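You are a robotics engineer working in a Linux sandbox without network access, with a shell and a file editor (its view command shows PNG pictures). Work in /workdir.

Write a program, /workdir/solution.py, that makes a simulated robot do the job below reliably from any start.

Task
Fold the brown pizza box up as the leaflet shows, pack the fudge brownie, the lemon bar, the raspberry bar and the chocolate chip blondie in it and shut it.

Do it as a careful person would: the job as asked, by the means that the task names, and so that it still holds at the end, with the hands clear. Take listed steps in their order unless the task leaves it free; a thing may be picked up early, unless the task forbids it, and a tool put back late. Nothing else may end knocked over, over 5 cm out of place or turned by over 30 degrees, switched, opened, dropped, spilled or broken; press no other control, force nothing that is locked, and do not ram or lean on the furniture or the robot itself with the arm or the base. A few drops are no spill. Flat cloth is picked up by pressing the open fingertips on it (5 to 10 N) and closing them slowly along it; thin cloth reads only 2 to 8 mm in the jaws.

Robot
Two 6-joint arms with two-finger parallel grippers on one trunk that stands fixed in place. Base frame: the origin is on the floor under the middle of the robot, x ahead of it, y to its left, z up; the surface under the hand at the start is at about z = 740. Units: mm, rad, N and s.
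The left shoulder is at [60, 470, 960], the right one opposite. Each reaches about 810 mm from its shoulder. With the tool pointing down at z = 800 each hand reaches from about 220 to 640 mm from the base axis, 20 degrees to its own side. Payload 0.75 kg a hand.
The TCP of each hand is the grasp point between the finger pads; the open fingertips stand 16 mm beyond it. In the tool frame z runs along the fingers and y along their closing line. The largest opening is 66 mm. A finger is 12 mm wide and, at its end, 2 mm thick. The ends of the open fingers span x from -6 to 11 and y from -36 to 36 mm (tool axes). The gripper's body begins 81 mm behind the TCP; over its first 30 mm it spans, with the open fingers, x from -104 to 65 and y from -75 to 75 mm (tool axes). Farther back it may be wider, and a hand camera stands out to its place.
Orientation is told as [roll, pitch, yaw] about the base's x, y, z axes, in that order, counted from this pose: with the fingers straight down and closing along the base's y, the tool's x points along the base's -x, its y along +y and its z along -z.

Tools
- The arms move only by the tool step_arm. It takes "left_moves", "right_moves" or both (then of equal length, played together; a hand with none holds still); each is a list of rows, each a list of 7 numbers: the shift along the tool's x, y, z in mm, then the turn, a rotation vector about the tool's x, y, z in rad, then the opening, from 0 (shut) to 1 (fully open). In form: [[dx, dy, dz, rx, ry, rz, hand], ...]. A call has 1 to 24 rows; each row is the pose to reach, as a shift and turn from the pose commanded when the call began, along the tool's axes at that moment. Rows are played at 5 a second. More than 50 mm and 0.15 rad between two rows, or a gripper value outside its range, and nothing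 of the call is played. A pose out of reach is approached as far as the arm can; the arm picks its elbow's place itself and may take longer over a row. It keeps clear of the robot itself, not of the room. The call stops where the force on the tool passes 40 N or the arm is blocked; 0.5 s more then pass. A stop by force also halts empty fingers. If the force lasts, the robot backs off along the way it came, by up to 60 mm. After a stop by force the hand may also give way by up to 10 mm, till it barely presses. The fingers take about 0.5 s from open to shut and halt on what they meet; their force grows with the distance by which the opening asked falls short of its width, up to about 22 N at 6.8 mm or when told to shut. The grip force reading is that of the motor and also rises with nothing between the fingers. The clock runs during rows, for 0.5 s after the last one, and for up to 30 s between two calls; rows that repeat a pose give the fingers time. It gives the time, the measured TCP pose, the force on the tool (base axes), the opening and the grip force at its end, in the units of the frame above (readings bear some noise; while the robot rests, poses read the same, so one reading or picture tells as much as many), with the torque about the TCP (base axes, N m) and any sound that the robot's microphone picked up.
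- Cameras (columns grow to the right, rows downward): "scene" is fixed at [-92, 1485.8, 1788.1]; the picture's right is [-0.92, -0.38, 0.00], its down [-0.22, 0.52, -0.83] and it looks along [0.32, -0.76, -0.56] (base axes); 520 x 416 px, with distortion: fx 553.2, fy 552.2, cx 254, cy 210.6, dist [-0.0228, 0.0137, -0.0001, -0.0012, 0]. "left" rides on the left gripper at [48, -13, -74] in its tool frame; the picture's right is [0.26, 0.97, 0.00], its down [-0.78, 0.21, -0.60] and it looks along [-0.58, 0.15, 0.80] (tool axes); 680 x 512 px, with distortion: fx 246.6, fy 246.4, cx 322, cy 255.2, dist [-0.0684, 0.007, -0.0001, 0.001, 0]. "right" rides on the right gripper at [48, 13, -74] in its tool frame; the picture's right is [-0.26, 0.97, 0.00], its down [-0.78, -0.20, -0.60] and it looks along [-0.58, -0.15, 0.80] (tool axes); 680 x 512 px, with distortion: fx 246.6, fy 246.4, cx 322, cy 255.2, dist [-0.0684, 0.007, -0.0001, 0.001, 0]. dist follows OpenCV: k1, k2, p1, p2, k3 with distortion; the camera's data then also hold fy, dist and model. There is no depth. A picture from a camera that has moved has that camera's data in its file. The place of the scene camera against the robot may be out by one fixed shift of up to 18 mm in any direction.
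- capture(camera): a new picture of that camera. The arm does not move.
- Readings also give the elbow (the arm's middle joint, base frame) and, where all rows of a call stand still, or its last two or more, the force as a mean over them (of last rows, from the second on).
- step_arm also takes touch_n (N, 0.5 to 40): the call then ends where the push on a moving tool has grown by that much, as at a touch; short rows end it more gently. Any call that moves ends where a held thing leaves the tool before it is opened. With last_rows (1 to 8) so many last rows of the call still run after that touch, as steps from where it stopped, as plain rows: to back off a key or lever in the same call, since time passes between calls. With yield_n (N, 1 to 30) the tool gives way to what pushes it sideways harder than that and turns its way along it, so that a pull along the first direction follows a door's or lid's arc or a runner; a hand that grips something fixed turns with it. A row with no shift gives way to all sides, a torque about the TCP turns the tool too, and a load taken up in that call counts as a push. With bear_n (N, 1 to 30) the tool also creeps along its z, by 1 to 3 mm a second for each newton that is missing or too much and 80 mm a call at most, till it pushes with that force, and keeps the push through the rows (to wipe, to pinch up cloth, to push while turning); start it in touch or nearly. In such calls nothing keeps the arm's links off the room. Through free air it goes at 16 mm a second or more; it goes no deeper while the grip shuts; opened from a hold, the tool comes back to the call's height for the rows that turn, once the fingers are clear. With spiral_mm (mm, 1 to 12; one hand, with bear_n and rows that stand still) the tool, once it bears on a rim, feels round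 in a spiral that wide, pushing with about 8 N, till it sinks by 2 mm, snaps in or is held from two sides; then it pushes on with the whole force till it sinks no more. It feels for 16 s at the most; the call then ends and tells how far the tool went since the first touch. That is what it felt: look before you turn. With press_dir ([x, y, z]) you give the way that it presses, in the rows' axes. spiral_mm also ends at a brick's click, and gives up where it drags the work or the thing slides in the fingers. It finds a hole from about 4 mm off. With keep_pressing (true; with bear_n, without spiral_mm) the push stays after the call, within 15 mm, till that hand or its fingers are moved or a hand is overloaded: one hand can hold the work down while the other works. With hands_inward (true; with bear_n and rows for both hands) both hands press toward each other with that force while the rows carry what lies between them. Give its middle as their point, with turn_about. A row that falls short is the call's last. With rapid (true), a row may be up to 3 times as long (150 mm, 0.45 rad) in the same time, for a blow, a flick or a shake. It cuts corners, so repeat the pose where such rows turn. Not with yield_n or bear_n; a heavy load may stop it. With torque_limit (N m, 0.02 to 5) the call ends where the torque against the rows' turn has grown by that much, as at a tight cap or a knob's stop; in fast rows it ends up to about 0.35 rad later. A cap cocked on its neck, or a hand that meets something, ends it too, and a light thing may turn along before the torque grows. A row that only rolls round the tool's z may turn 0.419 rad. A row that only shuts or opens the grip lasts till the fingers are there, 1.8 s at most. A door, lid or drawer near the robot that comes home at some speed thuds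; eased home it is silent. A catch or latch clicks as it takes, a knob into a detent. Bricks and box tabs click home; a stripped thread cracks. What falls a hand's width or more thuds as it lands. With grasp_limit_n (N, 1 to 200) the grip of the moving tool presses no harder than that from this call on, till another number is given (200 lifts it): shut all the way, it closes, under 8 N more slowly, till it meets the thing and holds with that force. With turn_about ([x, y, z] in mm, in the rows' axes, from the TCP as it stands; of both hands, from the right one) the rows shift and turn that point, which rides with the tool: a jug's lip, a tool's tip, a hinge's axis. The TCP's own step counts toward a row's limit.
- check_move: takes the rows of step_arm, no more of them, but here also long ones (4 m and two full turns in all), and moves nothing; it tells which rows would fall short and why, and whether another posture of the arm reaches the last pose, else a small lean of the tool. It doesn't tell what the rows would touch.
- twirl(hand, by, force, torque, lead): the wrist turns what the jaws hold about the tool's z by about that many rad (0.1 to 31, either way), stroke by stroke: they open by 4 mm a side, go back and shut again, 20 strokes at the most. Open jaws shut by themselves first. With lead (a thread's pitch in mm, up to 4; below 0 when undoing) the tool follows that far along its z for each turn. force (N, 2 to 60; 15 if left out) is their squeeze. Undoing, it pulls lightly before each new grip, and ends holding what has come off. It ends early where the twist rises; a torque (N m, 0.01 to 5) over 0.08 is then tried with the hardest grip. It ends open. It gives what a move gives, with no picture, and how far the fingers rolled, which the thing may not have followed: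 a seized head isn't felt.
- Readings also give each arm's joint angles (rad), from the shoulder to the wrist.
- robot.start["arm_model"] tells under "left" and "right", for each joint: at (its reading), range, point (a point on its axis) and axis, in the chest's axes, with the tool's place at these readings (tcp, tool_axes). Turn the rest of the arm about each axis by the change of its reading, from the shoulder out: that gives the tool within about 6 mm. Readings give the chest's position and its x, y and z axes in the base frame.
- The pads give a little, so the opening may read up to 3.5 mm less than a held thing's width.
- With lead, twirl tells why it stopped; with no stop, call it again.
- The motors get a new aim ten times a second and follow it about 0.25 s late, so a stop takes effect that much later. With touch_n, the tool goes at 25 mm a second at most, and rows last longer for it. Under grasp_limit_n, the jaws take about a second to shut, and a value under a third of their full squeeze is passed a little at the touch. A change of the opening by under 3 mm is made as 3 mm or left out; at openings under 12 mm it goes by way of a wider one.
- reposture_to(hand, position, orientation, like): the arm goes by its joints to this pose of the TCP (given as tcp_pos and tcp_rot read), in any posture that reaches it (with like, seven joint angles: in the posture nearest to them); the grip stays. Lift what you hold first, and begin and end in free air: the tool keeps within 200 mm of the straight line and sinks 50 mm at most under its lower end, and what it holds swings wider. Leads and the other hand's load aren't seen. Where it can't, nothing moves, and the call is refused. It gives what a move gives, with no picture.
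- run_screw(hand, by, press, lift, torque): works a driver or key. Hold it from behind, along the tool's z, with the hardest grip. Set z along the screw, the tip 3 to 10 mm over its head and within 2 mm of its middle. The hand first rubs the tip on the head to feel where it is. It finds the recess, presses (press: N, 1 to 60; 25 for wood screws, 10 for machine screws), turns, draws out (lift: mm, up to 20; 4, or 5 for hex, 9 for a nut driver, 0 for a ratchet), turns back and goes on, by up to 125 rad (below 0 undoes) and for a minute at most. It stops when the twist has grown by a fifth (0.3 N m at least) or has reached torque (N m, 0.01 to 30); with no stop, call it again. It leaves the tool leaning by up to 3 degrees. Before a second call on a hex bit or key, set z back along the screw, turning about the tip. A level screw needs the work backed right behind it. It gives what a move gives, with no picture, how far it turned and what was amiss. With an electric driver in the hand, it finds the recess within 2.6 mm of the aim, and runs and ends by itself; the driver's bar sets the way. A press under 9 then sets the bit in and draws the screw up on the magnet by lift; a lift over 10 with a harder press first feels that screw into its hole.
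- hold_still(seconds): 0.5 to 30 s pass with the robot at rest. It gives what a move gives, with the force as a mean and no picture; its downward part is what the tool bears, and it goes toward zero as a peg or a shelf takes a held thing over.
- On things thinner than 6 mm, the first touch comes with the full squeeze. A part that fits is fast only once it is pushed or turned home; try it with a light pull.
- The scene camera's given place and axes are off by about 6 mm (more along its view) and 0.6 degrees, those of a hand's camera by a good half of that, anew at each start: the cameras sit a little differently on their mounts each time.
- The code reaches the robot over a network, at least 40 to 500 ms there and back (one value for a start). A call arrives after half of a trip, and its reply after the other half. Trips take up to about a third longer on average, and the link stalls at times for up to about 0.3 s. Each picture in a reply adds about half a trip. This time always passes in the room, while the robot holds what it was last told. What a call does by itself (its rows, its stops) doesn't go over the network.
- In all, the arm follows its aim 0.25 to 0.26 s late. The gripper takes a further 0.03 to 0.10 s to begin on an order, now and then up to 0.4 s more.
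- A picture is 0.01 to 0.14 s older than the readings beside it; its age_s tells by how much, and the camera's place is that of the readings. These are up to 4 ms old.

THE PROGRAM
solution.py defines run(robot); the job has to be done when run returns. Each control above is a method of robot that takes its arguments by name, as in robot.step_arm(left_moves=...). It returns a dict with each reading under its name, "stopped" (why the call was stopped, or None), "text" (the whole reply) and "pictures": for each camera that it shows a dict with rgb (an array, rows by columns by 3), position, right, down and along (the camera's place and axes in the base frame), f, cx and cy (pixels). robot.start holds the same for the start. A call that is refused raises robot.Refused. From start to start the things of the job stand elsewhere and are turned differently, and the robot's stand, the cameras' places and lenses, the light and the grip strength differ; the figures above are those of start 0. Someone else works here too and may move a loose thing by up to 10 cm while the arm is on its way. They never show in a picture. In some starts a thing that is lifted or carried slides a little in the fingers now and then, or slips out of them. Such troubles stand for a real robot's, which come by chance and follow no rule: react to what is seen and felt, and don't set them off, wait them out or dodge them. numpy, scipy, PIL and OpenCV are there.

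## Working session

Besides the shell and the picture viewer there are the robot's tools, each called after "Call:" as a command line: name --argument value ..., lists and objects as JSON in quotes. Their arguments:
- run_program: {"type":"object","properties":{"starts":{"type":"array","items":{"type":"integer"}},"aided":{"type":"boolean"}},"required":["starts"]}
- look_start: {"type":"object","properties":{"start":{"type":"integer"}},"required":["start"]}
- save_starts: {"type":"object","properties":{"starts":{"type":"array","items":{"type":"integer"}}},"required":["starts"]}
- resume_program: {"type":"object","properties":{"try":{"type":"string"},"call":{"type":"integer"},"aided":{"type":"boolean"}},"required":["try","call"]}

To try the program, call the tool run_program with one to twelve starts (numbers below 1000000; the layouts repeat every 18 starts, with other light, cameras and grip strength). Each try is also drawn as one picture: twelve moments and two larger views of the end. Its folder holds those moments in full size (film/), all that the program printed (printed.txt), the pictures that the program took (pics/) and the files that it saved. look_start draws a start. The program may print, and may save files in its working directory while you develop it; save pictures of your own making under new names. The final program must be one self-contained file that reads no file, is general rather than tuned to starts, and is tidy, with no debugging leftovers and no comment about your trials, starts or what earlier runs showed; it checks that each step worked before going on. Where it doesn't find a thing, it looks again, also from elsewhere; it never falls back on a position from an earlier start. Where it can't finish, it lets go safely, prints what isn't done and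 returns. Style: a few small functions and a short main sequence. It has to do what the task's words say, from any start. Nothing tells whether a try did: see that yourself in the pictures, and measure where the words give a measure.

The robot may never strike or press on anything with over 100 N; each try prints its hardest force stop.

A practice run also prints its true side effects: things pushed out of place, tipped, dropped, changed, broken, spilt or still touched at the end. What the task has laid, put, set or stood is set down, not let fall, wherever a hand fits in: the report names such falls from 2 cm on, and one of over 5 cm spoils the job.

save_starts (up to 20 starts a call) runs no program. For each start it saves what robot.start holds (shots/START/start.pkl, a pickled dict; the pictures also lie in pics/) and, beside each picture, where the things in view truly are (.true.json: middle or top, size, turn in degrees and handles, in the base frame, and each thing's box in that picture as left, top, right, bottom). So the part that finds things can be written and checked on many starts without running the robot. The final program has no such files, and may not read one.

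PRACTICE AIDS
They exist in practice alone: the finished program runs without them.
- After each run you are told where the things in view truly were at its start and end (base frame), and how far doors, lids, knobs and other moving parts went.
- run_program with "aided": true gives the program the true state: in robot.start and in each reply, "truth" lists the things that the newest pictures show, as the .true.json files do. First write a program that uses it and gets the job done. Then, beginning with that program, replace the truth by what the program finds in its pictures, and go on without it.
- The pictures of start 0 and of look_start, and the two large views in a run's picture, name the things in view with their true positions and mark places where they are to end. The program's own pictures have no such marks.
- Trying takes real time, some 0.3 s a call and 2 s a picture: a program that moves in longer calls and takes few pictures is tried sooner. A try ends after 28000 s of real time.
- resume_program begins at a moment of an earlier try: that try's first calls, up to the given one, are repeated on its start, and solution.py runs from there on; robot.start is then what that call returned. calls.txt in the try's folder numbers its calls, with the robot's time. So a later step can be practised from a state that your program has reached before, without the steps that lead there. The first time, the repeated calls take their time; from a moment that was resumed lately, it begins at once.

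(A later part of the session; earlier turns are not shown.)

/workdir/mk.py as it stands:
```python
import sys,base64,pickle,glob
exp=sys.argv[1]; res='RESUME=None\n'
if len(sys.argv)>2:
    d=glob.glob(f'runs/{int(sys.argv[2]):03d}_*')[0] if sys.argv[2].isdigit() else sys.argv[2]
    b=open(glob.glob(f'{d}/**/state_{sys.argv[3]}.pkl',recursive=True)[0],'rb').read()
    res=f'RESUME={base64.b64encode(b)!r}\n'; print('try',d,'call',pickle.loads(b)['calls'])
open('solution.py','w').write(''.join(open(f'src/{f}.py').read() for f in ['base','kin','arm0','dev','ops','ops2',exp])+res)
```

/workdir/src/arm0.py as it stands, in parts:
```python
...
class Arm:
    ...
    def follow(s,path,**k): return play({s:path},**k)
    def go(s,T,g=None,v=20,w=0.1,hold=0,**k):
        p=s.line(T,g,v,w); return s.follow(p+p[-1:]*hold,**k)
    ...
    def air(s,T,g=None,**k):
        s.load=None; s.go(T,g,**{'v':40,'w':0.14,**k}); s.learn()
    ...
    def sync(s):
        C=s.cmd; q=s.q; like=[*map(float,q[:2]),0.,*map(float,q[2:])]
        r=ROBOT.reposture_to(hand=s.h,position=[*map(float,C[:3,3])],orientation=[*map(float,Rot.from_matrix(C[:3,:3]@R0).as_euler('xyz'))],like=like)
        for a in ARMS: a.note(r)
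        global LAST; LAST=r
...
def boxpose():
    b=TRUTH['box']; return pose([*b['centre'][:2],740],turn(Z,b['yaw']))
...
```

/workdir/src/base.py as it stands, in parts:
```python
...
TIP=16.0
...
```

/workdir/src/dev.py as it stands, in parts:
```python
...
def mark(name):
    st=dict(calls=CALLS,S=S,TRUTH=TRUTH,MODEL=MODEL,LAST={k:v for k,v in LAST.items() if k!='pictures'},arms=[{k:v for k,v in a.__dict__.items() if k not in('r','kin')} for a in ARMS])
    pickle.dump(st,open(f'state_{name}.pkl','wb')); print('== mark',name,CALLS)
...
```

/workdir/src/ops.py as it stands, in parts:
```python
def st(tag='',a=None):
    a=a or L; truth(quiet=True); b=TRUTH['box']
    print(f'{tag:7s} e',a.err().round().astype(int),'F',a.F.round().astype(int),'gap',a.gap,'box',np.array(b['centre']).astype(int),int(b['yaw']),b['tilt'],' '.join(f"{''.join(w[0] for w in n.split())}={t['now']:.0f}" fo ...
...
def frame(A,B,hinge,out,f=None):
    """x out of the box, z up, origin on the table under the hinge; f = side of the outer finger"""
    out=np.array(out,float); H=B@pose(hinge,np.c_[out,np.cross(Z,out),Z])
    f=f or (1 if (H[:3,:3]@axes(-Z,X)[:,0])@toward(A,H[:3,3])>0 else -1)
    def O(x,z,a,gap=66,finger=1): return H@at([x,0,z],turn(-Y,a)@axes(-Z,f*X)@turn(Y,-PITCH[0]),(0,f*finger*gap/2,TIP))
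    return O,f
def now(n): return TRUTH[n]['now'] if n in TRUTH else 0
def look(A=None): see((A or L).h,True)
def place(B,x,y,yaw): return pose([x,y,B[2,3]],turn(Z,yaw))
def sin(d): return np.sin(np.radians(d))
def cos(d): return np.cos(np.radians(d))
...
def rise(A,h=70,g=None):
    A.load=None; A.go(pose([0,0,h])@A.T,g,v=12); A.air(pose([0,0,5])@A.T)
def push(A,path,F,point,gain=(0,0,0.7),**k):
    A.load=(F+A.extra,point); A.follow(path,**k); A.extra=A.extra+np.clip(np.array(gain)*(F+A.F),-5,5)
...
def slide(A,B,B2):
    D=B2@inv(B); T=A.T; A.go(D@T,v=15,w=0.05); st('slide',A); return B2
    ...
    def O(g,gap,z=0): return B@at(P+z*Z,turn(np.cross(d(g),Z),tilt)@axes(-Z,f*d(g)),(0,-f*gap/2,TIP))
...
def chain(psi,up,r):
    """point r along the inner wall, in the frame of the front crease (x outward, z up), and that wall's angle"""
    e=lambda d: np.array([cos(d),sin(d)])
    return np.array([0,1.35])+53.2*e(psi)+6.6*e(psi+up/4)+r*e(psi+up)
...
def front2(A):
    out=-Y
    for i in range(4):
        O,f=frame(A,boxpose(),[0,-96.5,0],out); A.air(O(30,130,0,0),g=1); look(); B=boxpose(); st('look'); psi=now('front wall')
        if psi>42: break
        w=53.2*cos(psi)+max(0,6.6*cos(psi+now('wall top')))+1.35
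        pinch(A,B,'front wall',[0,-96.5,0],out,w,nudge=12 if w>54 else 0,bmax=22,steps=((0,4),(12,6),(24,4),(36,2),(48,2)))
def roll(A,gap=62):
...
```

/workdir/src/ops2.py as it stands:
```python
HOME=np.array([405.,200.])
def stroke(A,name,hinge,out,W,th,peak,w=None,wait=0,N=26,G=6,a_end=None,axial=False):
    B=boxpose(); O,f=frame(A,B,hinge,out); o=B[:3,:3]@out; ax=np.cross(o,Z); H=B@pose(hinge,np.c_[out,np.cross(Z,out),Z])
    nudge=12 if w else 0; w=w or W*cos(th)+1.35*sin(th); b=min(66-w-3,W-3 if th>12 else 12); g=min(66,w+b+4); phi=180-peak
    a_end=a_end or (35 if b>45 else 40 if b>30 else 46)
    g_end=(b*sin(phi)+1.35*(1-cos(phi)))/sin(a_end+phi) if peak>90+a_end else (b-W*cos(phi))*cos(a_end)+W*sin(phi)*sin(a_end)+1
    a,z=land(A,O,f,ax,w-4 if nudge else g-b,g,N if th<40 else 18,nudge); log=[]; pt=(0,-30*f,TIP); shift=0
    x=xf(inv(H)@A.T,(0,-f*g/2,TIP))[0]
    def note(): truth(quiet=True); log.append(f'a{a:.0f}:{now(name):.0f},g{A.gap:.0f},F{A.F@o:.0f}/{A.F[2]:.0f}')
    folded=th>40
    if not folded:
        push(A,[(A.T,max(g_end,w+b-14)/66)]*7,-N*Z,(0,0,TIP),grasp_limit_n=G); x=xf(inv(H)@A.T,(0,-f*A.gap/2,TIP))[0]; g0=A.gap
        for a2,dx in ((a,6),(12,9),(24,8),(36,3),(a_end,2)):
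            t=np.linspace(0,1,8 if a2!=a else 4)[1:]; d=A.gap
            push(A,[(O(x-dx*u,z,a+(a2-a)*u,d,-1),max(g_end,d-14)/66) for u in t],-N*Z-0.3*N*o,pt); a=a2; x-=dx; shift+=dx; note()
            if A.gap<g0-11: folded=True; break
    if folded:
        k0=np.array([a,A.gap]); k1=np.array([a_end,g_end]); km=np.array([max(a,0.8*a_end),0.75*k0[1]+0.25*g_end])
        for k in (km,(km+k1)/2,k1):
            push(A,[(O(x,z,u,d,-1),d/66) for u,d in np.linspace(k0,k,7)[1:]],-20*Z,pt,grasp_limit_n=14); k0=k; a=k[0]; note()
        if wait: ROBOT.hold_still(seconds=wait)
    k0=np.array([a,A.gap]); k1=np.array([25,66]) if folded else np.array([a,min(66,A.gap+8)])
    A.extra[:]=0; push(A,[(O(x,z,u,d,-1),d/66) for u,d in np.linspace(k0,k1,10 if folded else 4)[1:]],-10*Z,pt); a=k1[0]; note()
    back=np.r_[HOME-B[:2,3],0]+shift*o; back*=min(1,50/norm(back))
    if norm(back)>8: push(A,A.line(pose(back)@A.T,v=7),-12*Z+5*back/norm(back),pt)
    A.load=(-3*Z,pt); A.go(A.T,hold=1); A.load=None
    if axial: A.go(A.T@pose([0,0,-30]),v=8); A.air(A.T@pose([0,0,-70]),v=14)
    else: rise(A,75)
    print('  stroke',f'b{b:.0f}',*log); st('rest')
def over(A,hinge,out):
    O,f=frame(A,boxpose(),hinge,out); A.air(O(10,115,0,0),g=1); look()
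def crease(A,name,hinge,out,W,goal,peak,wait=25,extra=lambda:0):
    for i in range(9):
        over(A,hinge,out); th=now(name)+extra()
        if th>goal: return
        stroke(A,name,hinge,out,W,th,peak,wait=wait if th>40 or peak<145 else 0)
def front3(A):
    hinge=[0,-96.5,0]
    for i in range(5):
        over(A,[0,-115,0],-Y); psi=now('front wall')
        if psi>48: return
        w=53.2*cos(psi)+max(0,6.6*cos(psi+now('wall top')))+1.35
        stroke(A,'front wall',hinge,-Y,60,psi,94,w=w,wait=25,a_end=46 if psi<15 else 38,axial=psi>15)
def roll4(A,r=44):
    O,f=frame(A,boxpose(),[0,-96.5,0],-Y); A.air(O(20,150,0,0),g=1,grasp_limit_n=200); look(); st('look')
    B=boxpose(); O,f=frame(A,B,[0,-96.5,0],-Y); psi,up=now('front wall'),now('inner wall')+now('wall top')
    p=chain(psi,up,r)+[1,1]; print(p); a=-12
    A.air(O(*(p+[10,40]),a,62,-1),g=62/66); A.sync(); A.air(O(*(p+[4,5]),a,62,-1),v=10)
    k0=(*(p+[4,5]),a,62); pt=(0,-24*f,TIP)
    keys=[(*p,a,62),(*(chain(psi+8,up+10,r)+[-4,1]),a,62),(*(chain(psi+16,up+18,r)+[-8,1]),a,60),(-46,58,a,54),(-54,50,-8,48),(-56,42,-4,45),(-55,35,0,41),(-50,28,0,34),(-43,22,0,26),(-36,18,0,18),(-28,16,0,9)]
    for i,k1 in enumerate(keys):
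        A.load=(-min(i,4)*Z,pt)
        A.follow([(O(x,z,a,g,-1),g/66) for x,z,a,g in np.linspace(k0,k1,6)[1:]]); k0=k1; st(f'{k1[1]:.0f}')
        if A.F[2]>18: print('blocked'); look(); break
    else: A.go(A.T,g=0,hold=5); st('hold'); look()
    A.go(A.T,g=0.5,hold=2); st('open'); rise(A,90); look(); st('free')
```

```bash
cd /workdir && head -64 runs/054*/printed.txt | cut -c1-190 | sed 's/ F \[/F[/; s/box \[/[/'
```

```text
  stroke b50 a28:104,g54,F4/22 a32:132,g36,F3/21 a35:146,g23,F12/26 a25:89,g65,F-4/9
rest    e [0 0 0]F[-1  0 -3] gap 65.9 [415 204 742] 0 0 lfe=-17 ls=89 lbe=-17 rs=80 rbe=-1 rfe=-1
  stroke b50 a28:104,g54,F-2/26 a32:130,g37,F-0/18 a35:138,g22,F8/14 a25:83,g65,F-6/17
rest    e [0 0 0]F[ 0  1 -2] gap 66.0 [390 202 742] -2 0 lfe=-17 ls=88 lbe=-17 rs=83 rbe=-1 rfe=-1
  stroke b50 a28:107,g51,F1/22 a32:134,g35,F5/15 a35:144,g23,F8/19 a25:90,g65,F-7/16
rest    e [0 0 0]F[ 0  0 -2] gap 65.9 [396 199 742] -2 0 lfe=-17 ls=88 lbe=-17 rs=89 rbe=-20 rfe=-20
== mark s 209
over    e [0 0 0]F[ 1 -1  1] gap 65.9 [396 199 742] -2 0 lfe=-17 ls=88 lbe=-17 rs=89 rbe=-20 rfe=-20
in      e [-1  2  1]F[-6  6 12] gap 5.1 [405 191 741] 3 0 lfe=-17 ls=88 lbe=-17 rs=71 rbe=138 rfe=-13
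open    e [ 0 -3  1]F[-2 -2 17] gap 60.1 [404 189 741] 2 0 lfe=-17 ls=88 lbe=-17 rs=74 rbe=82 rfe=-16
free    e [0 0 0]F[-1  0 -3] gap 60.0 [404 190 742] 2 0 lfe=-17 ls=88 lbe=-17 rs=74 rbe=82 rfe=-16
over    e [0 0 0]F[1 0 1] gap 65.9 [404 190 742] 2 0 lfe=-17 ls=88 lbe=-17 rs=74 rbe=82 rfe=-16
in      e [1 0 1]F[0 0 1] gap 4.2 [388 178 742] -2 0 lfe=-14 ls=74 lbe=127 rs=75 rbe=82 rfe=-16
open    e [-1 -2  0]F[-2 -5 11] gap 60.3 [386 175 741] -2 0 lfe=-14 ls=75 lbe=70 rs=75 rbe=82 rfe=-16
free    e [0 0 0]F[ 0  0 -3] gap 60.5 [386 175 742] -2 0 lfe=-14 ls=75 lbe=70 rs=75 rbe=82 rfe=-16
over    e [0 0 0]F[ 1 -1  3] gap 66.0 [386 175 742] -2 0 lfe=-14 ls=75 lbe=70 rs=75 rbe=82 rfe=-18
in      e [2 0 0]F[ 2 -2 12] gap 4.2 [376 178 741] -3 0 lfe=130 ls=74 lbe=69 rs=76 rbe=82 rfe=-18
open    e [-2  0  0]F[-1  2 11] gap 60.3 [373 182 741] -3 0 lfe=72 ls=74 lbe=69 rs=76 rbe=82 rfe=-18
free    e [0 0 0]F[ 1  1 -3] gap 60.3 [373 182 742] -3 0 lfe=72 ls=74 lbe=69 rs=76 rbe=82 rfe=-18
over    e [0 0 0]F[ 1 -1  1] gap 66.0 [371 181 742] -4 0 lfe=72 ls=74 lbe=69 rs=75 rbe=82 rfe=-14
in      e [-5 -7  0]F[-7  2 16] gap 5.5 [373 184 742] -6 0 lfe=72 ls=74 lbe=69 rs=68 rbe=82 rfe=137
open    e [3 3 1]F[-5  6 11] gap 61.5 [376 185 741] -5 0 lfe=72 ls=74 lbe=69 rs=73 rbe=82 rfe=82
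free    e [0 0 0]F[ 0  0 -2] gap 61.0 [376 185 742] -5 0 lfe=72 ls=74 lbe=69 rs=73 rbe=82 rfe=82
== mark e 289
  stroke b11 a-2:-0,g60,F14/23 a12:8,g59,F14/27 a24:15,g58,F13/26 a36:31,g57,F13/26 a46:45,g55,F10/26 a46:19,g61,F-0/10
rest    e [0 0 0]F[ 0  0 -3] gap 62.9 [402 203 742] -6 0 lfe=71 ls=74 lbe=69 iw=18 rs=73 rbe=82 rfe=81
  stroke b13 a-2:19,g57,F14/24 a12:34,g56,F14/25 a24:45,g54,F14/26 a36:60,g51,F12/26 a46:75,g48,F9/27 a46:79,g45,F7/24 a46:80,g44,F10/25 a46:82,g42,F8/28 a25:76,g65,F-3/15
rest    e [0 0 0]F[-1  0 -2] gap 66.0 [404 199 742] -5 0 lfe=71 ls=74 lbe=69 wt=1 iw=76 rs=73 rbe=82 rfe=81
== mark i 343
  stroke b2 a-2:-0,g46,F3/30 a37:-0,g44,F1/14 a41:-0,g43,F1/19 a46:-0,g40,F1/21 a25:-0,g65,F-3/15
rest    e [0 0 0]F[ 0  0 -2] gap 66.0 [406 232 742] -6 0 lfe=71 ls=74 lbe=69 wt=1 iw=76 rs=73 rbe=82 rfe=81
  stroke b2 a-2:-0,g51,F9/28 a37:-0,g50,F7/16 a41:-0,g44,F5/19 a46:-0,g39,F5/21 a25:-0,g64,F-1/14
rest    e [0 0 0]F[-1  1 -2] gap 65.5 [408 233 742] -6 0 lfe=71 ls=74 lbe=69 wt=1 iw=76 rs=73 rbe=82 rfe=81
  stroke b2 a-2:-0,g46,F6/26 a37:-0,g44,F1/18 a41:-0,g44,F2/18 a46:-0,g40,F4/19 a25:-0,g65,F-2/14
rest    e [0 0 0]F[-1  0 -2] gap 66.0 [408 230 742] -7 0 lfe=71 ls=74 lbe=69 wt=1 iw=76 rs=73 rbe=82 rfe=81
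  stroke b2 a-2:-0,g44,F2/26 a12:-0,g42,F10/21 a37:-0,g42,F5/17 a41:-0,g41,F2/20 a46:-0,g41,F4/19 a25:-0,g65,F-0/8
rest    e [0 0 0]F[-1 -1 -2] gap 65.7 [408 226 742] -7 0 lfe=71 ls=74 lbe=69 wt=1 iw=76 rs=73 rbe=82 rfe=81
  stroke b2 a-2:-0,g43,F6/22 a12:-0,g40,F11/22 a37:-0,g41,F4/19 a41:-0,g40,F5/20 a46:-0,g40,F3/21 a25:-0,g66,F-0/13
rest    e [0 0 0]F[ 0  0 -2] gap 65.6 [409 240 742] -7 0 lfe=71 ls=74 lbe=69 wt=1 iw=48 rs=73 rbe=82 rfe=81
== mark f 479
look    e [0 0 0]F[-2  3 -1] gap 65.6 [409 240 742] -7 0 lfe=71 ls=74 lbe=69 wt=1 iw=48 rs=73 rbe=82 rfe=81
[89.3 37.2]
37      e [ 0 -1  0]F[ 5 -8 -1] gap 61.5 [410 245 742] -7 0 lfe=71 ls=74 lbe=69 iw=44 rs=73 rbe=82 rfe=81
53      e [-1  0 -4]F[ 4 -7 -2] gap 61.6 [410 247 742] -8 0 lfe=71 ls=74 lbe=69 iw=44 rs=73 rbe=82 rfe=81
64      e [ 0  0 -6]F[ 3 -7 -1] gap 61.6 [410 247 742] -8 0 lfe=71 ls=74 lbe=69 iw=44 rs=73 rbe=82 rfe=81
58      e [ 0  1 -5]F[ 4 -4 -2] gap 55.5 [410 247 742] -8 0 lfe=71 ls=74 lbe=69 iw=44 rs=73 rbe=82 rfe=81
50      e [-1  0 -8]F[ 3 -3 -2] gap 47.7 [410 247 742] -8 0 lfe=71 ls=74 lbe=69 iw=44 rs=73 rbe=82 rfe=81
42      e [ 0  1 -8]F[ 3 -4 -2] gap 44.7 [410 247 742] -8 0 lfe=71 ls=74 lbe=69 iw=44 rs=73 rbe=82 rfe=81
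35      e [-1  1 -9]F[ 3 -4 -2] gap 41.7 [410 247 742] -8 0 lfe=71 ls=74 lbe=69 iw=44 rs=73 rbe=82 rfe=81
28      e [-1  2 -6]F[-2  1  1] gap 35.8 [410 247 742] -8 0 lfe=71 ls=74 lbe=69 iw=44 rs=73 rbe=82 rfe=81
22      e [ 0  0 -6]F[-2  2  1] gap 25.7 [410 247 742] -8 0 lfe=71 ls=74 lbe=69 iw=44 rs=73 rbe=82 rfe=81
18      e [-1  0 -5]F[-3  3  1] gap 19.7 [410 247 742] -8 0 lfe=71 ls=74 lbe=69 iw=44 rs=73 rbe=82 rfe=81
16      e [-1  0 -5]F[-3  2  2] gap 9.3 [410 247 742] -8 0 lfe=71 ls=74 lbe=69 iw=44 rs=73 rbe=82 rfe=81
hold    e [ 0 -1 -5]F[-3  3  1] gap 0.0 [410 247 742] -8 0 lfe=71 ls=74 lbe=69 iw=44 rs=73 rbe=82 rfe=81
open    e [ 0 -2 -5]F[-2  0  2] gap 33.0 [410 247 742] -8 0 lfe=71 ls=74 lbe=69 iw=44 rs=73 rbe=82 rfe=81
free    e [0 0 0]F[ 0  0 -3] gap 33.0 [410 247 742] -8 0 lfe=71 ls=74 lbe=69 iw=44 rs=73 rbe=82 rfe=81
== mark ro 501
```

```bash
cd /workdir
cat >> src/ops2.py <<'E'
def square(A,sx,to=None):
    hinge=[sx*91.4,0,0]; out=sx*X; over(A,hinge,out); B=boxpose(); O,f=frame(A,B,hinge,out)
    A.air(O(4,70,0,0),g=50/66); A.air(O(4,24,0,0),v=12)
    A.go(O(-2,24,5,0),g=0,hold=5,grasp_limit_n=8); A.go(O(-2,23,5,0),hold=1); st('square')
    if to: slide(A,B,place(B,*to))
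    A.go(A.T,g=0.4,hold=1); rise(A,70)
E
cat > src/e9.py <<'E'
def main():
    crease(L,'inner wall',[0,-156.3,0],-Y,52.3,84,152,extra=lambda:now('wall top'))
    square(L,1); square(L,-1,(405,190,-3)); mark('i')
    front3(L); mark('f'); roll4(L); mark('ro')
E
python - <<'E'
s=open('/workdir/src/ops2.py').read()
s=s.replace("""    for i in range(5):
        over(A,[0,-115,0],-Y)""","""    for i in range(4):
        if i==3: raise RuntimeError('front')
        over(A,[0,-115,0],-Y)""")
s=s.replace("for i in range(4):\n        if i==3: raise RuntimeError('front')\n        over(A,[0,-115,0],-Y); psi=now('front wall')\n        if psi>48: return","for i in range(4):\n        over(A,[0,-115,0],-Y); psi=now('front wall')\n        if psi>48: return\n        if i==3 or i>1 and psi<5: raise RuntimeError('front')")
s=s.replace("""    for i in range(9):
        over(A,hinge,out); th=now(name)+extra()
        if th>goal: return""","""    for i in range(7):
        over(A,hinge,out); th=now(name)+extra()
        if th>goal: return""")
open('/workdir/src/ops2.py','w').write(s)
E
python mk.py e9 54 ro
```

```text
try runs/054_start0 call 501
```

Call:
resume_program --try "runs/054_start0" --call 501 --aided true

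```text
start 0: the program ran to its end; ended at 1382 s after 119 calls; force stops 0; side effects: none; picture: runs/055_start0/film.png
truly, at the start (base frame, mm): brown pizza box middle [458.0, 199.0, 741.0], turned 17.0 degrees; fudge brownie middle [595.0, -283.0, 754.0], turned 74.0 degrees; brown pizza box inside top [457.0, 201.0, 743.0], turned 17.0 degrees; lemon bar middle [619.0, -213.0, 754.0], turned 72.0 degrees; raspberry bar middle [491.0, -247.0, 754.0], turned 70.0 degrees; chocolate chip blondie middle [515.0, -177.0, 754.0], turned 68.0 degrees; brown pizza box left front ear middle [380.0, 48.0, 741.0], turned to -0.0 degrees (shut 90.0, open 0.0); brown pizza box left side middle [345.0, 165.0, 741.0], turned to 0.0 degrees (shut 90.0, open 0.0); brown pizza box front wall middle [493.0, 81.0, 741.0], turned to -0.0 degrees (shut 90.0, open 0.0); brown pizza box left back ear middle [309.0, 282.0, 741.0], turned to 0.0 degrees (shut 90.0, open 0.0); brown pizza box wall top middle [502.0, 52.0, 741.0], turned to -0.0 degrees (shut 90.0, open 0.0); brown pizza box inner wall middle [510.0, 24.0, 741.0], turned to -0.0 degrees (shut 90.0, open 0.0); air vent middle [360.0, -395.0, 751.0], turned -90.0 degrees; bottle collar middle [450.0, -395.0, 752.0], turned -90.0 degrees; small baking sheet middle [555.0, -230.0, 746.0], turned 71.0 degrees; brown pizza box back wall middle [422.0, 317.0, 741.0], turned to -0.0 degrees (shut 90.0, open 0.0)
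truly, at the end (base frame, mm): brown pizza box middle [407.0, 246.0, 742.0], turned -6.0 degrees; fudge brownie middle [595.0, -283.0, 754.0], turned 74.0 degrees; brown pizza box inside top [407.0, 247.0, 743.0], turned -6.0 degrees; lemon bar middle [619.0, -213.0, 754.0], turned 72.0 degrees; raspberry bar middle [491.0, -247.0, 754.0], turned 70.0 degrees; chocolate chip blondie middle [515.0, -177.0, 754.0], turned 68.0 degrees; brown pizza box inner wall middle [396.0, 131.0, 805.0], turned to 86.8 degrees (shut 90.0, open 0.0); brown pizza box wall top middle [394.0, 113.0, 785.0], turned to 1.5 degrees (shut 90.0, open 0.0); brown pizza box front wall middle [396.0, 132.0, 762.0], turned to 50.1 degrees (shut 90.0, open 0.0); brown pizza box right front ear middle [463.0, 142.0, 771.0], turned to 81.6 degrees (shut 90.0, open 0.0); brown pizza box left front ear middle [335.0, 157.0, 769.0], turned to 86.2 degrees (shut 90.0, open 0.0); brown pizza box right side middle [501.0, 236.0, 768.0], turned to 83.2 degrees (shut 90.0, open 0.0); brown pizza box left side middle [315.0, 255.0, 768.0], turned to 88.8 degrees (shut 90.0, open 0.0); brown pizza box right back ear middle [482.0, 336.0, 771.0], turned to 81.4 degrees (shut 90.0, open 0.0); brown pizza box left back ear middle [353.0, 355.0, 769.0], turned to 68.8 degrees (shut 90.0, open 0.0); brown pizza box back wall middle [419.0, 368.0, 742.0], turned to 0.0 degrees (shut 90.0, open 0.0)
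truly, parts that move: brown pizza box left front ear turns from 90 (shut) to 0 (open) degrees: -0 at the start, -36.4 to 138.8 on the way, 86.2 at the end; brown pizza box left side turns from 90 (shut) to 0 (open) degrees: 0 at the start, 0 to 148.7 on the way, 88.8 at the end; brown pizza box front wall turns from 90 (shut) to 0 (open) degrees: -0 at the start, -2.7 to 90.6 on the way, 50.1 at the end; brown pizza box left back ear turns from 90 (shut) to 0 (open) degrees: 0 at the start, -36.3 to 131.2 on the way, 68.8 at the end; brown pizza box wall top turns from 90 (shut) to 0 (open) degrees: -0 at the start, -4.7 to 14.8 on the way, 1.5 at the end; brown pizza box inner wall turns from 90 (shut) to 0 (open) degrees: -0 at the start, -0.1 to 144.5 on the way, 86.8 at the end; brown pizza box back wall turns from 90 (shut) to 0 (open) degrees: -0 at the start, -1.3 to 0.1 on the way, 0 at the end; brown pizza box right side turns from 90 (shut) to 0 (open) degrees: 80.8 at the start, 67.8 to 149.8 on the way, 83.2 at the end
  stroke b24 a37:78,g52,F1/24 a41:106,g30,F1/21 a46:138,g12,F7/16 a25:86,g65,F-6/17
rest    e [0 0 0] F [ 0  0 -2] gap 65.8 box [407 207 742] -8 0 lfe=72 ls=74 lbe=69 wt=1 iw=86 rs=73 rbe=82 rfe=81
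square  e [-2  0  0] F [-1 -1  0] gap 2.8 box [404 207 742] -8 0 lfe=72 ls=74 lbe=69 wt=1 iw=86 rs=92 rbe=82 rfe=81
square  e [ 2  0 -1] F [-3  2  0] gap 2.5 box [407 206 742] -8 0 lfe=72 ls=92 lbe=69 wt=1 iw=86 rs=90 rbe=82 rfe=81
slide   e [ 1  1 -1] F [-3  4  4] gap 2.6 box [408 189 741] -4 0 lfe=72 ls=92 lbe=69 wt=1 iw=86 rs=90 rbe=82 rfe=81
== mark i 544
  stroke b2 a-2:0,g64,F16/29 a12:15,g63,F13/25 a24:26,g62,F13/27 a36:38,g61,F10/22 a46:48,g60,F11/28 a46:30,g64,F3/9
rest    e [0 0 0] F [ 0 -1 -2] gap 65.5 box [402 206 742] -4 0 lfe=72 ls=79 fw=21 lbe=69 wt=1 iw=86 rs=86 rbe=82 rfe=82
  stroke b6 a-2:22,g64,F14/27 a12:41,g61,F12/27 a24:60,g55,F12/25 a36:90,g39,F8/20 a36:91,g40,F4/28 a37:86,g36,F4/26 a38:86,g37,F3/16 a25:49,g65,F-2/14
rest    e [0 0 0] F [ 3 -3  0] gap 66.0 box [405 210 742] -5 0 lfe=77 ls=78 fw=49 lbe=69 wt=2 iw=84 rs=84 rbe=81 rfe=82
== mark f 602
look    e [0 0 0] F [-1  0 -2] gap 66.0 box [405 210 742] -5 0 lfe=77 ls=78 fw=49 lbe=69 wt=2 iw=84 rs=84 rbe=81 rfe=82
[ 7.3 79.9]
80      e [0 1 0] F [ 4 -6 -1] gap 62.0 box [405 210 742] -5 0 lfe=77 ls=78 fw=49 lbe=69 wt=2 iw=87 rs=84 rbe=81 rfe=82
74      e [ 0  0 -3] F [ 4 -6 -1] gap 61.9 box [405 219 742] -5 0 lfe=78 ls=78 fw=52 lbe=69 wt=2 iw=99 rs=83 rbe=81 rfe=82
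66      e [ 0 -1  0] F [ 1 -4  2] gap 59.1 box [405 220 741] -5 0 lfe=88 ls=78 fw=60 lbe=69 wt=2 iw=103 rs=83 rbe=81 rfe=84
58      e [1 0 0] F [ 1 -2  2] gap 53.5 box [406 220 741] -5 0 lfe=114 ls=83 fw=77 lbe=69 wt=3 iw=103 rs=83 rbe=81 rfe=87
50      e [ 1 -1  1] F [ 4 -5  4] gap 49.0 box [406 219 741] -5 0 lfe=129 ls=90 fw=86 lbe=69 wt=3 iw=103 rs=83 rbe=81 rfe=89
42      e [ 1 -3  8] F [ 0 -3 12] gap 48.3 box [406 219 741] -5 0 lfe=132 ls=92 fw=88 lbe=69 wt=2 iw=104 rs=83 rbe=81 rfe=89
35      e [ 1 -4 14] F [-2  0 17] gap 48.1 box [406 219 742] -5 0 lfe=132 ls=93 fw=89 lbe=69 wt=-1 iw=108 bw=-1 rs=83 rbe=81 rfe=89
28      e [ 2 -3 21] F [-10  11  32] gap 48.1 box [407 218 742] -5 0 lfe=131 ls=93 fw=89 lbe=69 wt=-1 iw=108 bw=-1 rs=83 rbe=81 rfe=90
blocked
open    e [ 4 -4 21] F [-9  9 30] gap 47.9 box [408 217 742] -5 0 lfe=129 ls=93 fw=89 lbe=69 wt=-1 iw=108 bw=-1 rs=83 rbe=81 rfe=90
free    e [0 0 0] F [ 1 -1 -3] gap 32.5 box [407 246 742] -6 0 lfe=86 ls=89 fw=50 lbe=69 wt=2 iw=87 rs=83 rbe=81 rfe=82
== mark ro 620
```

```bash
cd /workdir
cat > src/e9.py <<'E'
def main():
    roll4(L); mark('ro')
E
python mk.py e9 55 ro
```

```text
try runs/055_start0 call 620
```

Call:
resume_program --try "runs/055_start0" --call 620 --aided true

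```text
start 0: the program ran to its end; ended at 1417 s after 22 calls; force stops 0; side effects: shoe basket was pushed out of place; picture: runs/056_start0/film.png
truly, at the start (base frame, mm): brown pizza box middle [458.0, 199.0, 741.0], turned 17.0 degrees; fudge brownie middle [595.0, -283.0, 754.0], turned 74.0 degrees; brown pizza box inside top [457.0, 201.0, 743.0], turned 17.0 degrees; lemon bar middle [619.0, -213.0, 754.0], turned 72.0 degrees; raspberry bar middle [491.0, -247.0, 754.0], turned 70.0 degrees; chocolate chip blondie middle [515.0, -177.0, 754.0], turned 68.0 degrees; brown pizza box left front ear middle [380.0, 48.0, 741.0], turned to -0.0 degrees (shut 90.0, open 0.0); brown pizza box left side middle [345.0, 165.0, 741.0], turned to 0.0 degrees (shut 90.0, open 0.0); brown pizza box front wall middle [493.0, 81.0, 741.0], turned to -0.0 degrees (shut 90.0, open 0.0); brown pizza box left back ear middle [309.0, 282.0, 741.0], turned to 0.0 degrees (shut 90.0, open 0.0); brown pizza box wall top middle [502.0, 52.0, 741.0], turned to -0.0 degrees (shut 90.0, open 0.0); brown pizza box inner wall middle [510.0, 24.0, 741.0], turned to -0.0 degrees (shut 90.0, open 0.0); air vent middle [360.0, -395.0, 751.0], turned -90.0 degrees; bottle collar middle [450.0, -395.0, 752.0], turned -90.0 degrees; small baking sheet middle [555.0, -230.0, 746.0], turned 71.0 degrees; brown pizza box back wall middle [422.0, 317.0, 741.0], turned to -0.0 degrees (shut 90.0, open 0.0)
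truly, at the end (base frame, mm): brown pizza box middle [415.0, 289.0, 742.0], turned -7.0 degrees; fudge brownie middle [595.0, -283.0, 754.0], turned 74.0 degrees; brown pizza box inside top [416.0, 291.0, 743.0], turned -7.0 degrees; lemon bar middle [619.0, -213.0, 754.0], turned 72.0 degrees; raspberry bar middle [491.0, -247.0, 754.0], turned 70.0 degrees; chocolate chip blondie middle [515.0, -177.0, 754.0], turned 68.0 degrees; brown pizza box inner wall middle [400.0, 158.0, 813.0], turned to 48.3 degrees (shut 90.0, open 0.0); brown pizza box wall top middle [400.0, 157.0, 785.0], turned to -0.4 degrees (shut 90.0, open 0.0); brown pizza box front wall middle [402.0, 176.0, 762.0], turned to 49.6 degrees (shut 90.0, open 0.0); brown pizza box left front ear middle [341.0, 201.0, 770.0], turned to 84.5 degrees (shut 90.0, open 0.0); brown pizza box right front ear middle [468.0, 186.0, 770.0], turned to 84.4 degrees (shut 90.0, open 0.0); brown pizza box left side middle [323.0, 300.0, 768.0], turned to 86.8 degrees (shut 90.0, open 0.0); brown pizza box right side middle [508.0, 279.0, 768.0], turned to 86.7 degrees (shut 90.0, open 0.0); brown pizza box right back ear middle [490.0, 379.0, 770.0], turned to 81.4 degrees (shut 90.0, open 0.0); brown pizza box left back ear middle [362.0, 400.0, 769.0], turned to 68.7 degrees (shut 90.0, open 0.0); brown pizza box back wall middle [429.0, 412.0, 741.0], turned to -0.0 degrees (shut 90.0, open 0.0)
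truly, parts that move: brown pizza box left front ear turns from 90 (shut) to 0 (open) degrees: -0 at the start, -0 to 131.8 on the way, 84.5 at the end; brown pizza box left side turns from 90 (shut) to 0 (open) degrees: 0 at the start, 0 to 92.7 on the way, 86.8 at the end; brown pizza box front wall turns from 90 (shut) to 0 (open) degrees: -0 at the start, -0.2 to 90.6 on the way, 49.6 at the end; brown pizza box left back ear turns from 90 (shut) to 0 (open) degrees: 0 at the start, 0 to 69.1 on the way, 68.7 at the end; brown pizza box wall top turns from 90 (shut) to 0 (open) degrees: -0 at the start, -1.9 to 8.5 on the way, -0.4 at the end; brown pizza box inner wall turns from 90 (shut) to 0 (open) degrees: -0 at the start, -0 to 144.5 on the way, 48.3 at the end; brown pizza box back wall turns from 90 (shut) to 0 (open) degrees: -0 at the start, -1.3 to 0.1 on the way, -0 at the end; brown pizza box right front ear turns from 90 (shut) to 0 (open) degrees: 80.9 at the start, 80.9 to 91.5 on the way, 84.4 at the end
look    e [0 0 0] F [ 0  0 -3] gap 65.5 box [407 246 742] -6 0 lfe=86 ls=89 fw=50 lbe=69 wt=2 iw=87 rs=83 rbe=81 rfe=82
[ 4.2 78.7]
79      e [-1  0 -2] F [ 3 -5  0] gap 61.5 box [407 246 742] -6 0 lfe=86 ls=89 fw=50 lbe=69 wt=2 iw=90 rs=83 rbe=81 rfe=82
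72      e [-1  0 -3] F [ 4 -4  0] gap 61.5 box [408 251 741] -6 0 lfe=86 ls=88 fw=56 lbe=69 wt=2 iw=101 rs=83 rbe=81 rfe=83
63      e [-2  0 -2] F [ 2 -4  1] gap 61.6 box [408 256 741] -6 0 lfe=87 ls=88 fw=63 lbe=69 wt=3 iw=107 rs=83 rbe=81 rfe=89
58      e [-2  1 -6] F [ 4 -4 -1] gap 55.5 box [408 257 741] -6 0 lfe=88 ls=88 fw=76 lbe=69 wt=3 iw=109 rs=88 rbe=81 rfe=89
50      e [-4  1 -8] F [ 4 -4 -1] gap 49.0 box [410 283 742] -7 0 lfe=86 ls=88 fw=56 lbe=69 wt=1 iw=87 rs=88 rbe=81 rfe=86
42      e [-3  1 -8] F [ 4 -4 -1] gap 46.0 box [411 288 742] -7 0 lfe=86 ls=88 fw=56 lbe=69 wt=1 iw=87 rs=88 rbe=81 rfe=86
35      e [-3  1 -7] F [ 3 -4 -2] gap 40.3 box [412 292 742] -7 0 lfe=86 ls=88 fw=57 lbe=69 wt=1 iw=87 rs=88 rbe=81 rfe=86
28      e [-4  2 -5] F [-1  1  1] gap 33.0 box [412 295 742] -7 0 lfe=86 ls=88 fw=56 lbe=69 iw=83 rs=87 rbe=81 rfe=86
22      e [-3  1 -4] F [-4  3  2] gap 23.6 box [413 298 742] -7 0 lfe=86 ls=88 fw=54 lbe=69 wt=-1 iw=74 rs=87 rbe=81 rfe=86
18      e [-1  3  0] F [-4  6 11] gap 22.1 box [413 297 742] -6 0 lfe=86 ls=88 fw=53 lbe=69 iw=72 rs=87 rbe=81 rfe=85
16      e [4 3 4] F [-4  8 15] gap 13.6 box [416 285 742] -6 0 lfe=87 ls=87 fw=67 lbe=69 iw=48 rs=87 rbe=81 rfe=87
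hold    e [5 1 5] F [-2  7 13] gap 3.7 box [416 273 742] -6 0 lfe=89 ls=87 fw=83 lbe=69 wt=-2 iw=24 rs=87 rbe=81 rfe=89
open    e [5 1 5] F [-1  1 -1] gap 33.4 box [417 285 742] -6 0 lfe=86 ls=87 fw=56 lbe=69 iw=48 rs=87 rbe=81 rfe=85
free    e [0 0 0] F [ 0  0 -2] gap 33.4 box [415 289 742] -7 0 lfe=84 ls=87 fw=50 lbe=69 iw=48 rs=87 rbe=81 rfe=84
== mark ro 642
```

```bash
cd /workdir && cat >> src/ops2.py <<'E'
def roll5(A,r=40):
    O,f=frame(A,boxpose(),[0,-96.5,0],-Y); A.air(O(20,150,0,0),g=1,grasp_limit_n=200); look(); st('look')
    B=boxpose(); O,f=frame(A,B,[0,-96.5,0],-Y); psi,up=now('front wall'),now('inner wall')+now('wall top')
    p=chain(psi,up,r)+[1,1]; a=-20
    A.air(O(*(p+[10,40]),a,62,-1),g=62/66); A.sync(); A.air(O(*(p+[4,5]),a,62,-1),v=10)
    k0=(*(p+[4,5]),a,62); pt=(0,-24*f,TIP)
    keys=[(*p,a,62),(-7,67,a,60),(-19,61,a,54),(-27,58,a,46),(-35,54,-15,44),(-44,45,-6,40),(-45,38,0,36),(-39,31,0,29),(-32,25,0,22),(-25,20,0,15),(-20,18,0,9)]
    for i,k1 in enumerate(keys):
        A.load=(-(0,0,0,1,1,1,2,3,3,3,3)[i]*Z,pt)
        A.follow([(O(x,z,a,g,-1),g/66) for x,z,a,g in np.linspace(k0,k1,6)[1:]]); k0=k1; st(f'{k1[1]:.0f}')
        if A.F[2]>22: print('blocked'); look(); break
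    else: A.go(A.T,g=0,hold=5); st('hold'); look()
    mark('sq')
    A.go(A.T,g=0.5,hold=2); st('open'); rise(A,90); look(); st('free')
E
cat > src/e9.py <<'E'
def main():
    roll5(L); mark('ro')
E
python mk.py e9 55 ro
```

```text
try runs/055_start0 call 620
```

Call:
resume_program --try "runs/055_start0" --call 620 --aided true

```text
start 0: the program ran to its end; ended at 1414 s after 18 calls; force stops 0; side effects: none; picture: runs/057_start0/film.png
truly, at the start (base frame, mm): brown pizza box middle [458.0, 199.0, 741.0], turned 17.0 degrees; fudge brownie middle [595.0, -283.0, 754.0], turned 74.0 degrees; brown pizza box inside top [457.0, 201.0, 743.0], turned 17.0 degrees; lemon bar middle [619.0, -213.0, 754.0], turned 72.0 degrees; raspberry bar middle [491.0, -247.0, 754.0], turned 70.0 degrees; chocolate chip blondie middle [515.0, -177.0, 754.0], turned 68.0 degrees; brown pizza box left front ear middle [380.0, 48.0, 741.0], turned to -0.0 degrees (shut 90.0, open 0.0); brown pizza box left side middle [345.0, 165.0, 741.0], turned to 0.0 degrees (shut 90.0, open 0.0); brown pizza box front wall middle [493.0, 81.0, 741.0], turned to -0.0 degrees (shut 90.0, open 0.0); brown pizza box left back ear middle [309.0, 282.0, 741.0], turned to 0.0 degrees (shut 90.0, open 0.0); brown pizza box wall top middle [502.0, 52.0, 741.0], turned to -0.0 degrees (shut 90.0, open 0.0); brown pizza box inner wall middle [510.0, 24.0, 741.0], turned to -0.0 degrees (shut 90.0, open 0.0); air vent middle [360.0, -395.0, 751.0], turned -90.0 degrees; bottle collar middle [450.0, -395.0, 752.0], turned -90.0 degrees; small baking sheet middle [555.0, -230.0, 746.0], turned 71.0 degrees; brown pizza box back wall middle [422.0, 317.0, 741.0],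 turned to -0.0 degrees (shut 90.0, open 0.0)
truly, at the end (base frame, mm): brown pizza box middle [410.0, 274.0, 742.0], turned -6.0 degrees; fudge brownie middle [595.0, -283.0, 754.0], turned 74.0 degrees; brown pizza box inside top [411.0, 275.0, 743.0], turned -6.0 degrees; lemon bar middle [619.0, -213.0, 754.0], turned 72.0 degrees; raspberry bar middle [491.0, -247.0, 754.0], turned 70.0 degrees; chocolate chip blondie middle [515.0, -177.0, 754.0], turned 68.0 degrees; brown pizza box inner wall middle [397.0, 159.0, 805.0], turned to 86.8 degrees (shut 90.0, open 0.0); brown pizza box wall top middle [395.0, 141.0, 785.0], turned to 1.5 degrees (shut 90.0, open 0.0); brown pizza box front wall middle [398.0, 160.0, 762.0], turned to 50.0 degrees (shut 90.0, open 0.0); brown pizza box left front ear middle [337.0, 186.0, 769.0], turned to 85.3 degrees (shut 90.0, open 0.0); brown pizza box right front ear middle [462.0, 172.0, 768.0], turned to 87.1 degrees (shut 90.0, open 0.0); brown pizza box left side middle [318.0, 284.0, 768.0], turned to 87.7 degrees (shut 90.0, open 0.0); brown pizza box right side middle [501.0, 263.0, 768.0], turned to 89.8 degrees (shut 90.0, open 0.0); brown pizza box right back ear middle [483.0, 363.0, 768.0], turned to 81.4 degrees (shut 90.0, open 0.0); brown pizza box left back ear middle [357.0, 384.0, 769.0], turned to 68.8 degrees (shut 90.0, open 0.0); brown pizza box back wall middle [424.0, 396.0, 741.0], turned to -0.0 degrees (shut 90.0, open 0.0)
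truly, parts that move: brown pizza box left front ear turns from 90 (shut) to 0 (open) degrees: -0 at the start, -0 to 89 on the way, 85.3 at the end; brown pizza box left side turns from 90 (shut) to 0 (open) degrees: 0 at the start, 0 to 88.8 on the way, 87.7 at the end; brown pizza box front wall turns from 90 (shut) to 0 (open) degrees: -0 at the start, -0 to 84.2 on the way, 50 at the end; brown pizza box left back ear turns from 90 (shut) to 0 (open) degrees: 0 at the start, 0 to 68.8 on the way, 68.8 at the end; brown pizza box wall top turns from 90 (shut) to 0 (open) degrees: -0 at the start, -0 to 3.2 on the way, 1.5 at the end; brown pizza box inner wall turns from 90 (shut) to 0 (open) degrees: -0 at the start, -0 to 111.2 on the way, 86.8 at the end; brown pizza box back wall turns from 90 (shut) to 0 (open) degrees: -0 at the start, -0 to -0 on the way, -0 at the end; brown pizza box right front ear turns from 90 (shut) to 0 (open) degrees: 81.6 at the start, 81.6 to 116 on the way, 87.1 at the end
look    e [0 0 0] F [ 0  0 -3] gap 65.5 box [407 246 742] -6 0 lfe=86 ls=89 fw=50 lbe=69 wt=2 iw=87 rs=83 rbe=81 rfe=82
76      e [-2  1 -3] F [ 4 -6 -1] gap 61.5 box [407 246 741] -6 0 lfe=86 ls=89 fw=50 lbe=69 wt=2 iw=91 rs=83 rbe=81 rfe=82
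67      e [-1  0 -1] F [ 4 -6 -1] gap 61.5 box [408 248 742] -6 0 lfe=86 ls=88 fw=56 lbe=69 wt=2 iw=101 rs=83 rbe=81 rfe=83
61      e [-2 -2  0] F [ 4 -5 -1] gap 55.4 box [408 252 741] -6 0 lfe=87 ls=88 fw=59 lbe=69 wt=3 iw=108 rs=83 rbe=81 rfe=87
58      e [-1  0  0] F [ 3 -5  1] gap 45.0 box [408 252 741] -6 0 lfe=87 ls=88 fw=68 lbe=69 wt=3 iw=109 rs=85 rbe=81 rfe=99
54      e [-1 -1  1] F [ 4 -5  1] gap 44.9 box [408 252 742] -6 0 lfe=88 ls=88 fw=74 lbe=69 wt=3 iw=109 rs=88 rbe=81 rfe=108
45      e [-1 -4  6] F [ 2 -6  5] gap 41.9 box [409 254 741] -6 0 lfe=89 ls=88 fw=81 lbe=69 wt=2 iw=111 rs=92 rbe=81 rfe=115
38      e [-1 -6 12] F [-3 -3 14] gap 42.4 box [409 254 741] -6 0 lfe=89 ls=88 fw=82 lbe=69 wt=2 iw=111 rs=92 rbe=81 rfe=116
31      e [ 1 -5 19] F [-11   9  30] gap 42.2 box [410 253 741] -5 0 lfe=89 ls=88 fw=82 lbe=69 wt=2 iw=111 rs=92 rbe=81 rfe=115
blocked
== mark sq 634
open    e [ 1 -5 20] F [0 0 1] gap 38.1 box [410 253 742] -5 0 lfe=89 ls=88 fw=84 lbe=69 wt=2 iw=111 rs=92 rbe=81 rfe=114
free    e [0 0 0] F [ 0  0 -2] gap 33.5 box [410 274 742] -6 0 lfe=85 ls=88 fw=50 lbe=69 wt=2 iw=87 rs=90 rbe=81 rfe=87
== mark ro 638
```

```bash
cd /workdir
python - <<'E'
s=open('/workdir/src/ops2.py').read()
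s=s.replace("wait=0,N=26,G=6,a_end=None,axial=False):","wait=0,N=26,G=6,a_end=None,axial=False,last=None):")
s=s.replace("        if wait: ROBOT.hold_still(seconds=wait)\n","""        if last:
            push(A,[(O(x,z,u,d,-1),d/66) for u,d in np.linspace((a,A.gap),last,9)[1:]],-22*Z,pt); a=last[0]
            push(A,[(O(x,z,a,A.gap,-1),max(last[1]-6,0)/66)]*3,-22*Z,pt,grasp_limit_n=10); note(); st('last')
        if wait: ROBOT.hold_still(seconds=wait)
""")
s=s[:s.index('def roll4')]+s[s.index('def square'):s.index('def roll5')]
s+='''def roll(A,r=41):
    O,f=frame(A,boxpose(),[0,-96.5,0],-Y); A.air(O(20,160,0,0),g=1,grasp_limit_n=200); look(); st('look')
    B=boxpose(); O,f=frame(A,B,[0,-96.5,0],-Y); psi,up=now('front wall'),now('inner wall')+now('wall top')
    p=chain(psi,up,r+2); n=np.array([sin(psi+up),-cos(psi+up)]); a=-20
    A.air(O(*(p+12*n+[0,35]),a,62,-1),g=62/66); A.sync(); A.air(O(*(p+8*n),a,62,-1),v=10)
    k0=(*(p+8*n),a,62); pt=(0,-24*f,TIP)
    keys=[(*(p+n),a,62),(2,77,a,62),(-13,70,a,60),(-28,63,a,49),(-41,57,-15,46),(-52,48,-6,42),(-47,38,0,37),(-41,31,0,30),(-34,25,0,23),(-27,20,0,16),(-21,18,0,9)]
    for i,k1 in enumerate(keys):
        A.load=(-(0,0,1,1,2,2,2,3,3,3,3)[i]*Z,pt)
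        A.follow([(O(x,z,a,g,-1),g/66) for x,z,a,g in np.linspace(k0,k1,6)[1:]]); k0=k1; st(f'{k1[1]:.0f}')
        if A.F[2]>22: print('blocked'); look(); break
    else: A.go(A.T,g=0,hold=5); st('hold'); look()
    mark('sq')
    A.go(A.T,g=0.5,hold=2); st('open'); rise(A,90); look(); st('free')
'''
open('/workdir/src/ops2.py','w').write(s)
E
cat > src/e9.py <<'E'
def main():
    HOME[1]=170
    over(L,[0,-115,0],-Y); psi=now('front wall')
    stroke(L,'front wall',[0,-96.5,0],-Y,60,psi,94,w=60*cos(psi)+3,wait=30,a_end=30,axial=True,last=(15,40)); mark('f')
    roll(L); mark('ro')
E
python - <<'E'
s=open('/workdir/src/ops2.py').read()
s=s.replace("b=min(66-w-3,W-3 if th>12 else 12)","b=min(66-w-3,W-3 if th>12 else 12,8 if nudge else 99)")
open('/workdir/src/ops2.py','w').write(s)
s=open('/workdir/src/e9.py').read().replace("last=(15,40)","last=(21,26)")
open('/workdir/src/e9.py','w').write(s)
E
grep -n "def stroke" -A12 src/ops2.py | cut -c1-220; python mk.py e9 57 ro
```

```text
2:def stroke(A,name,hinge,out,W,th,peak,w=None,wait=0,N=26,G=6,a_end=None,axial=False,last=None):
3-    B=boxpose(); O,f=frame(A,B,hinge,out); o=B[:3,:3]@out; ax=np.cross(o,Z); H=B@pose(hinge,np.c_[out,np.cross(Z,out),Z])
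4-    nudge=12 if w else 0; w=w or W*cos(th)+1.35*sin(th); b=min(66-w-3,W-3 if th>12 else 12,8 if nudge else 99); g=min(66,w+b+4); phi=180-peak
5-    a_end=a_end or (35 if b>45 else 40 if b>30 else 46)
6-    g_end=(b*sin(phi)+1.35*(1-cos(phi)))/sin(a_end+phi) if peak>90+a_end else (b-W*cos(phi))*cos(a_end)+W*sin(phi)*sin(a_end)+1
7-    a,z=land(A,O,f,ax,w-4 if nudge else g-b,g,N if th<40 else 18,nudge); log=[]; pt=(0,-30*f,TIP); shift=0
8-    x=xf(inv(H)@A.T,(0,-f*g/2,TIP))[0]
9-    def note(): truth(quiet=True); log.append(f'a{a:.0f}:{now(name):.0f},g{A.gap:.0f},F{A.F@o:.0f}/{A.F[2]:.0f}')
10-    folded=th>40
11-    if not folded:
12-        push(A,[(A.T,max(g_end,w+b-14)/66)]*7,-N*Z,(0,0,TIP),grasp_limit_n=G); x=xf(inv(H)@A.T,(0,-f*A.gap/2,TIP))[0]; g0=A.gap
13-        for a2,dx in ((a,6),(12,9),(24,8),(36,3),(a_end,2)):
14-            t=np.linspace(0,1,8 if a2!=a else 4)[1:]; d=A.gap
try runs/057_start0 call 638
```

```bash
cd /workdir && sed -i 's/last=(21,26)/last=(13,25)/' src/e9.py && python mk.py e9 57 ro
```

```text
try runs/057_start0 call 638
```

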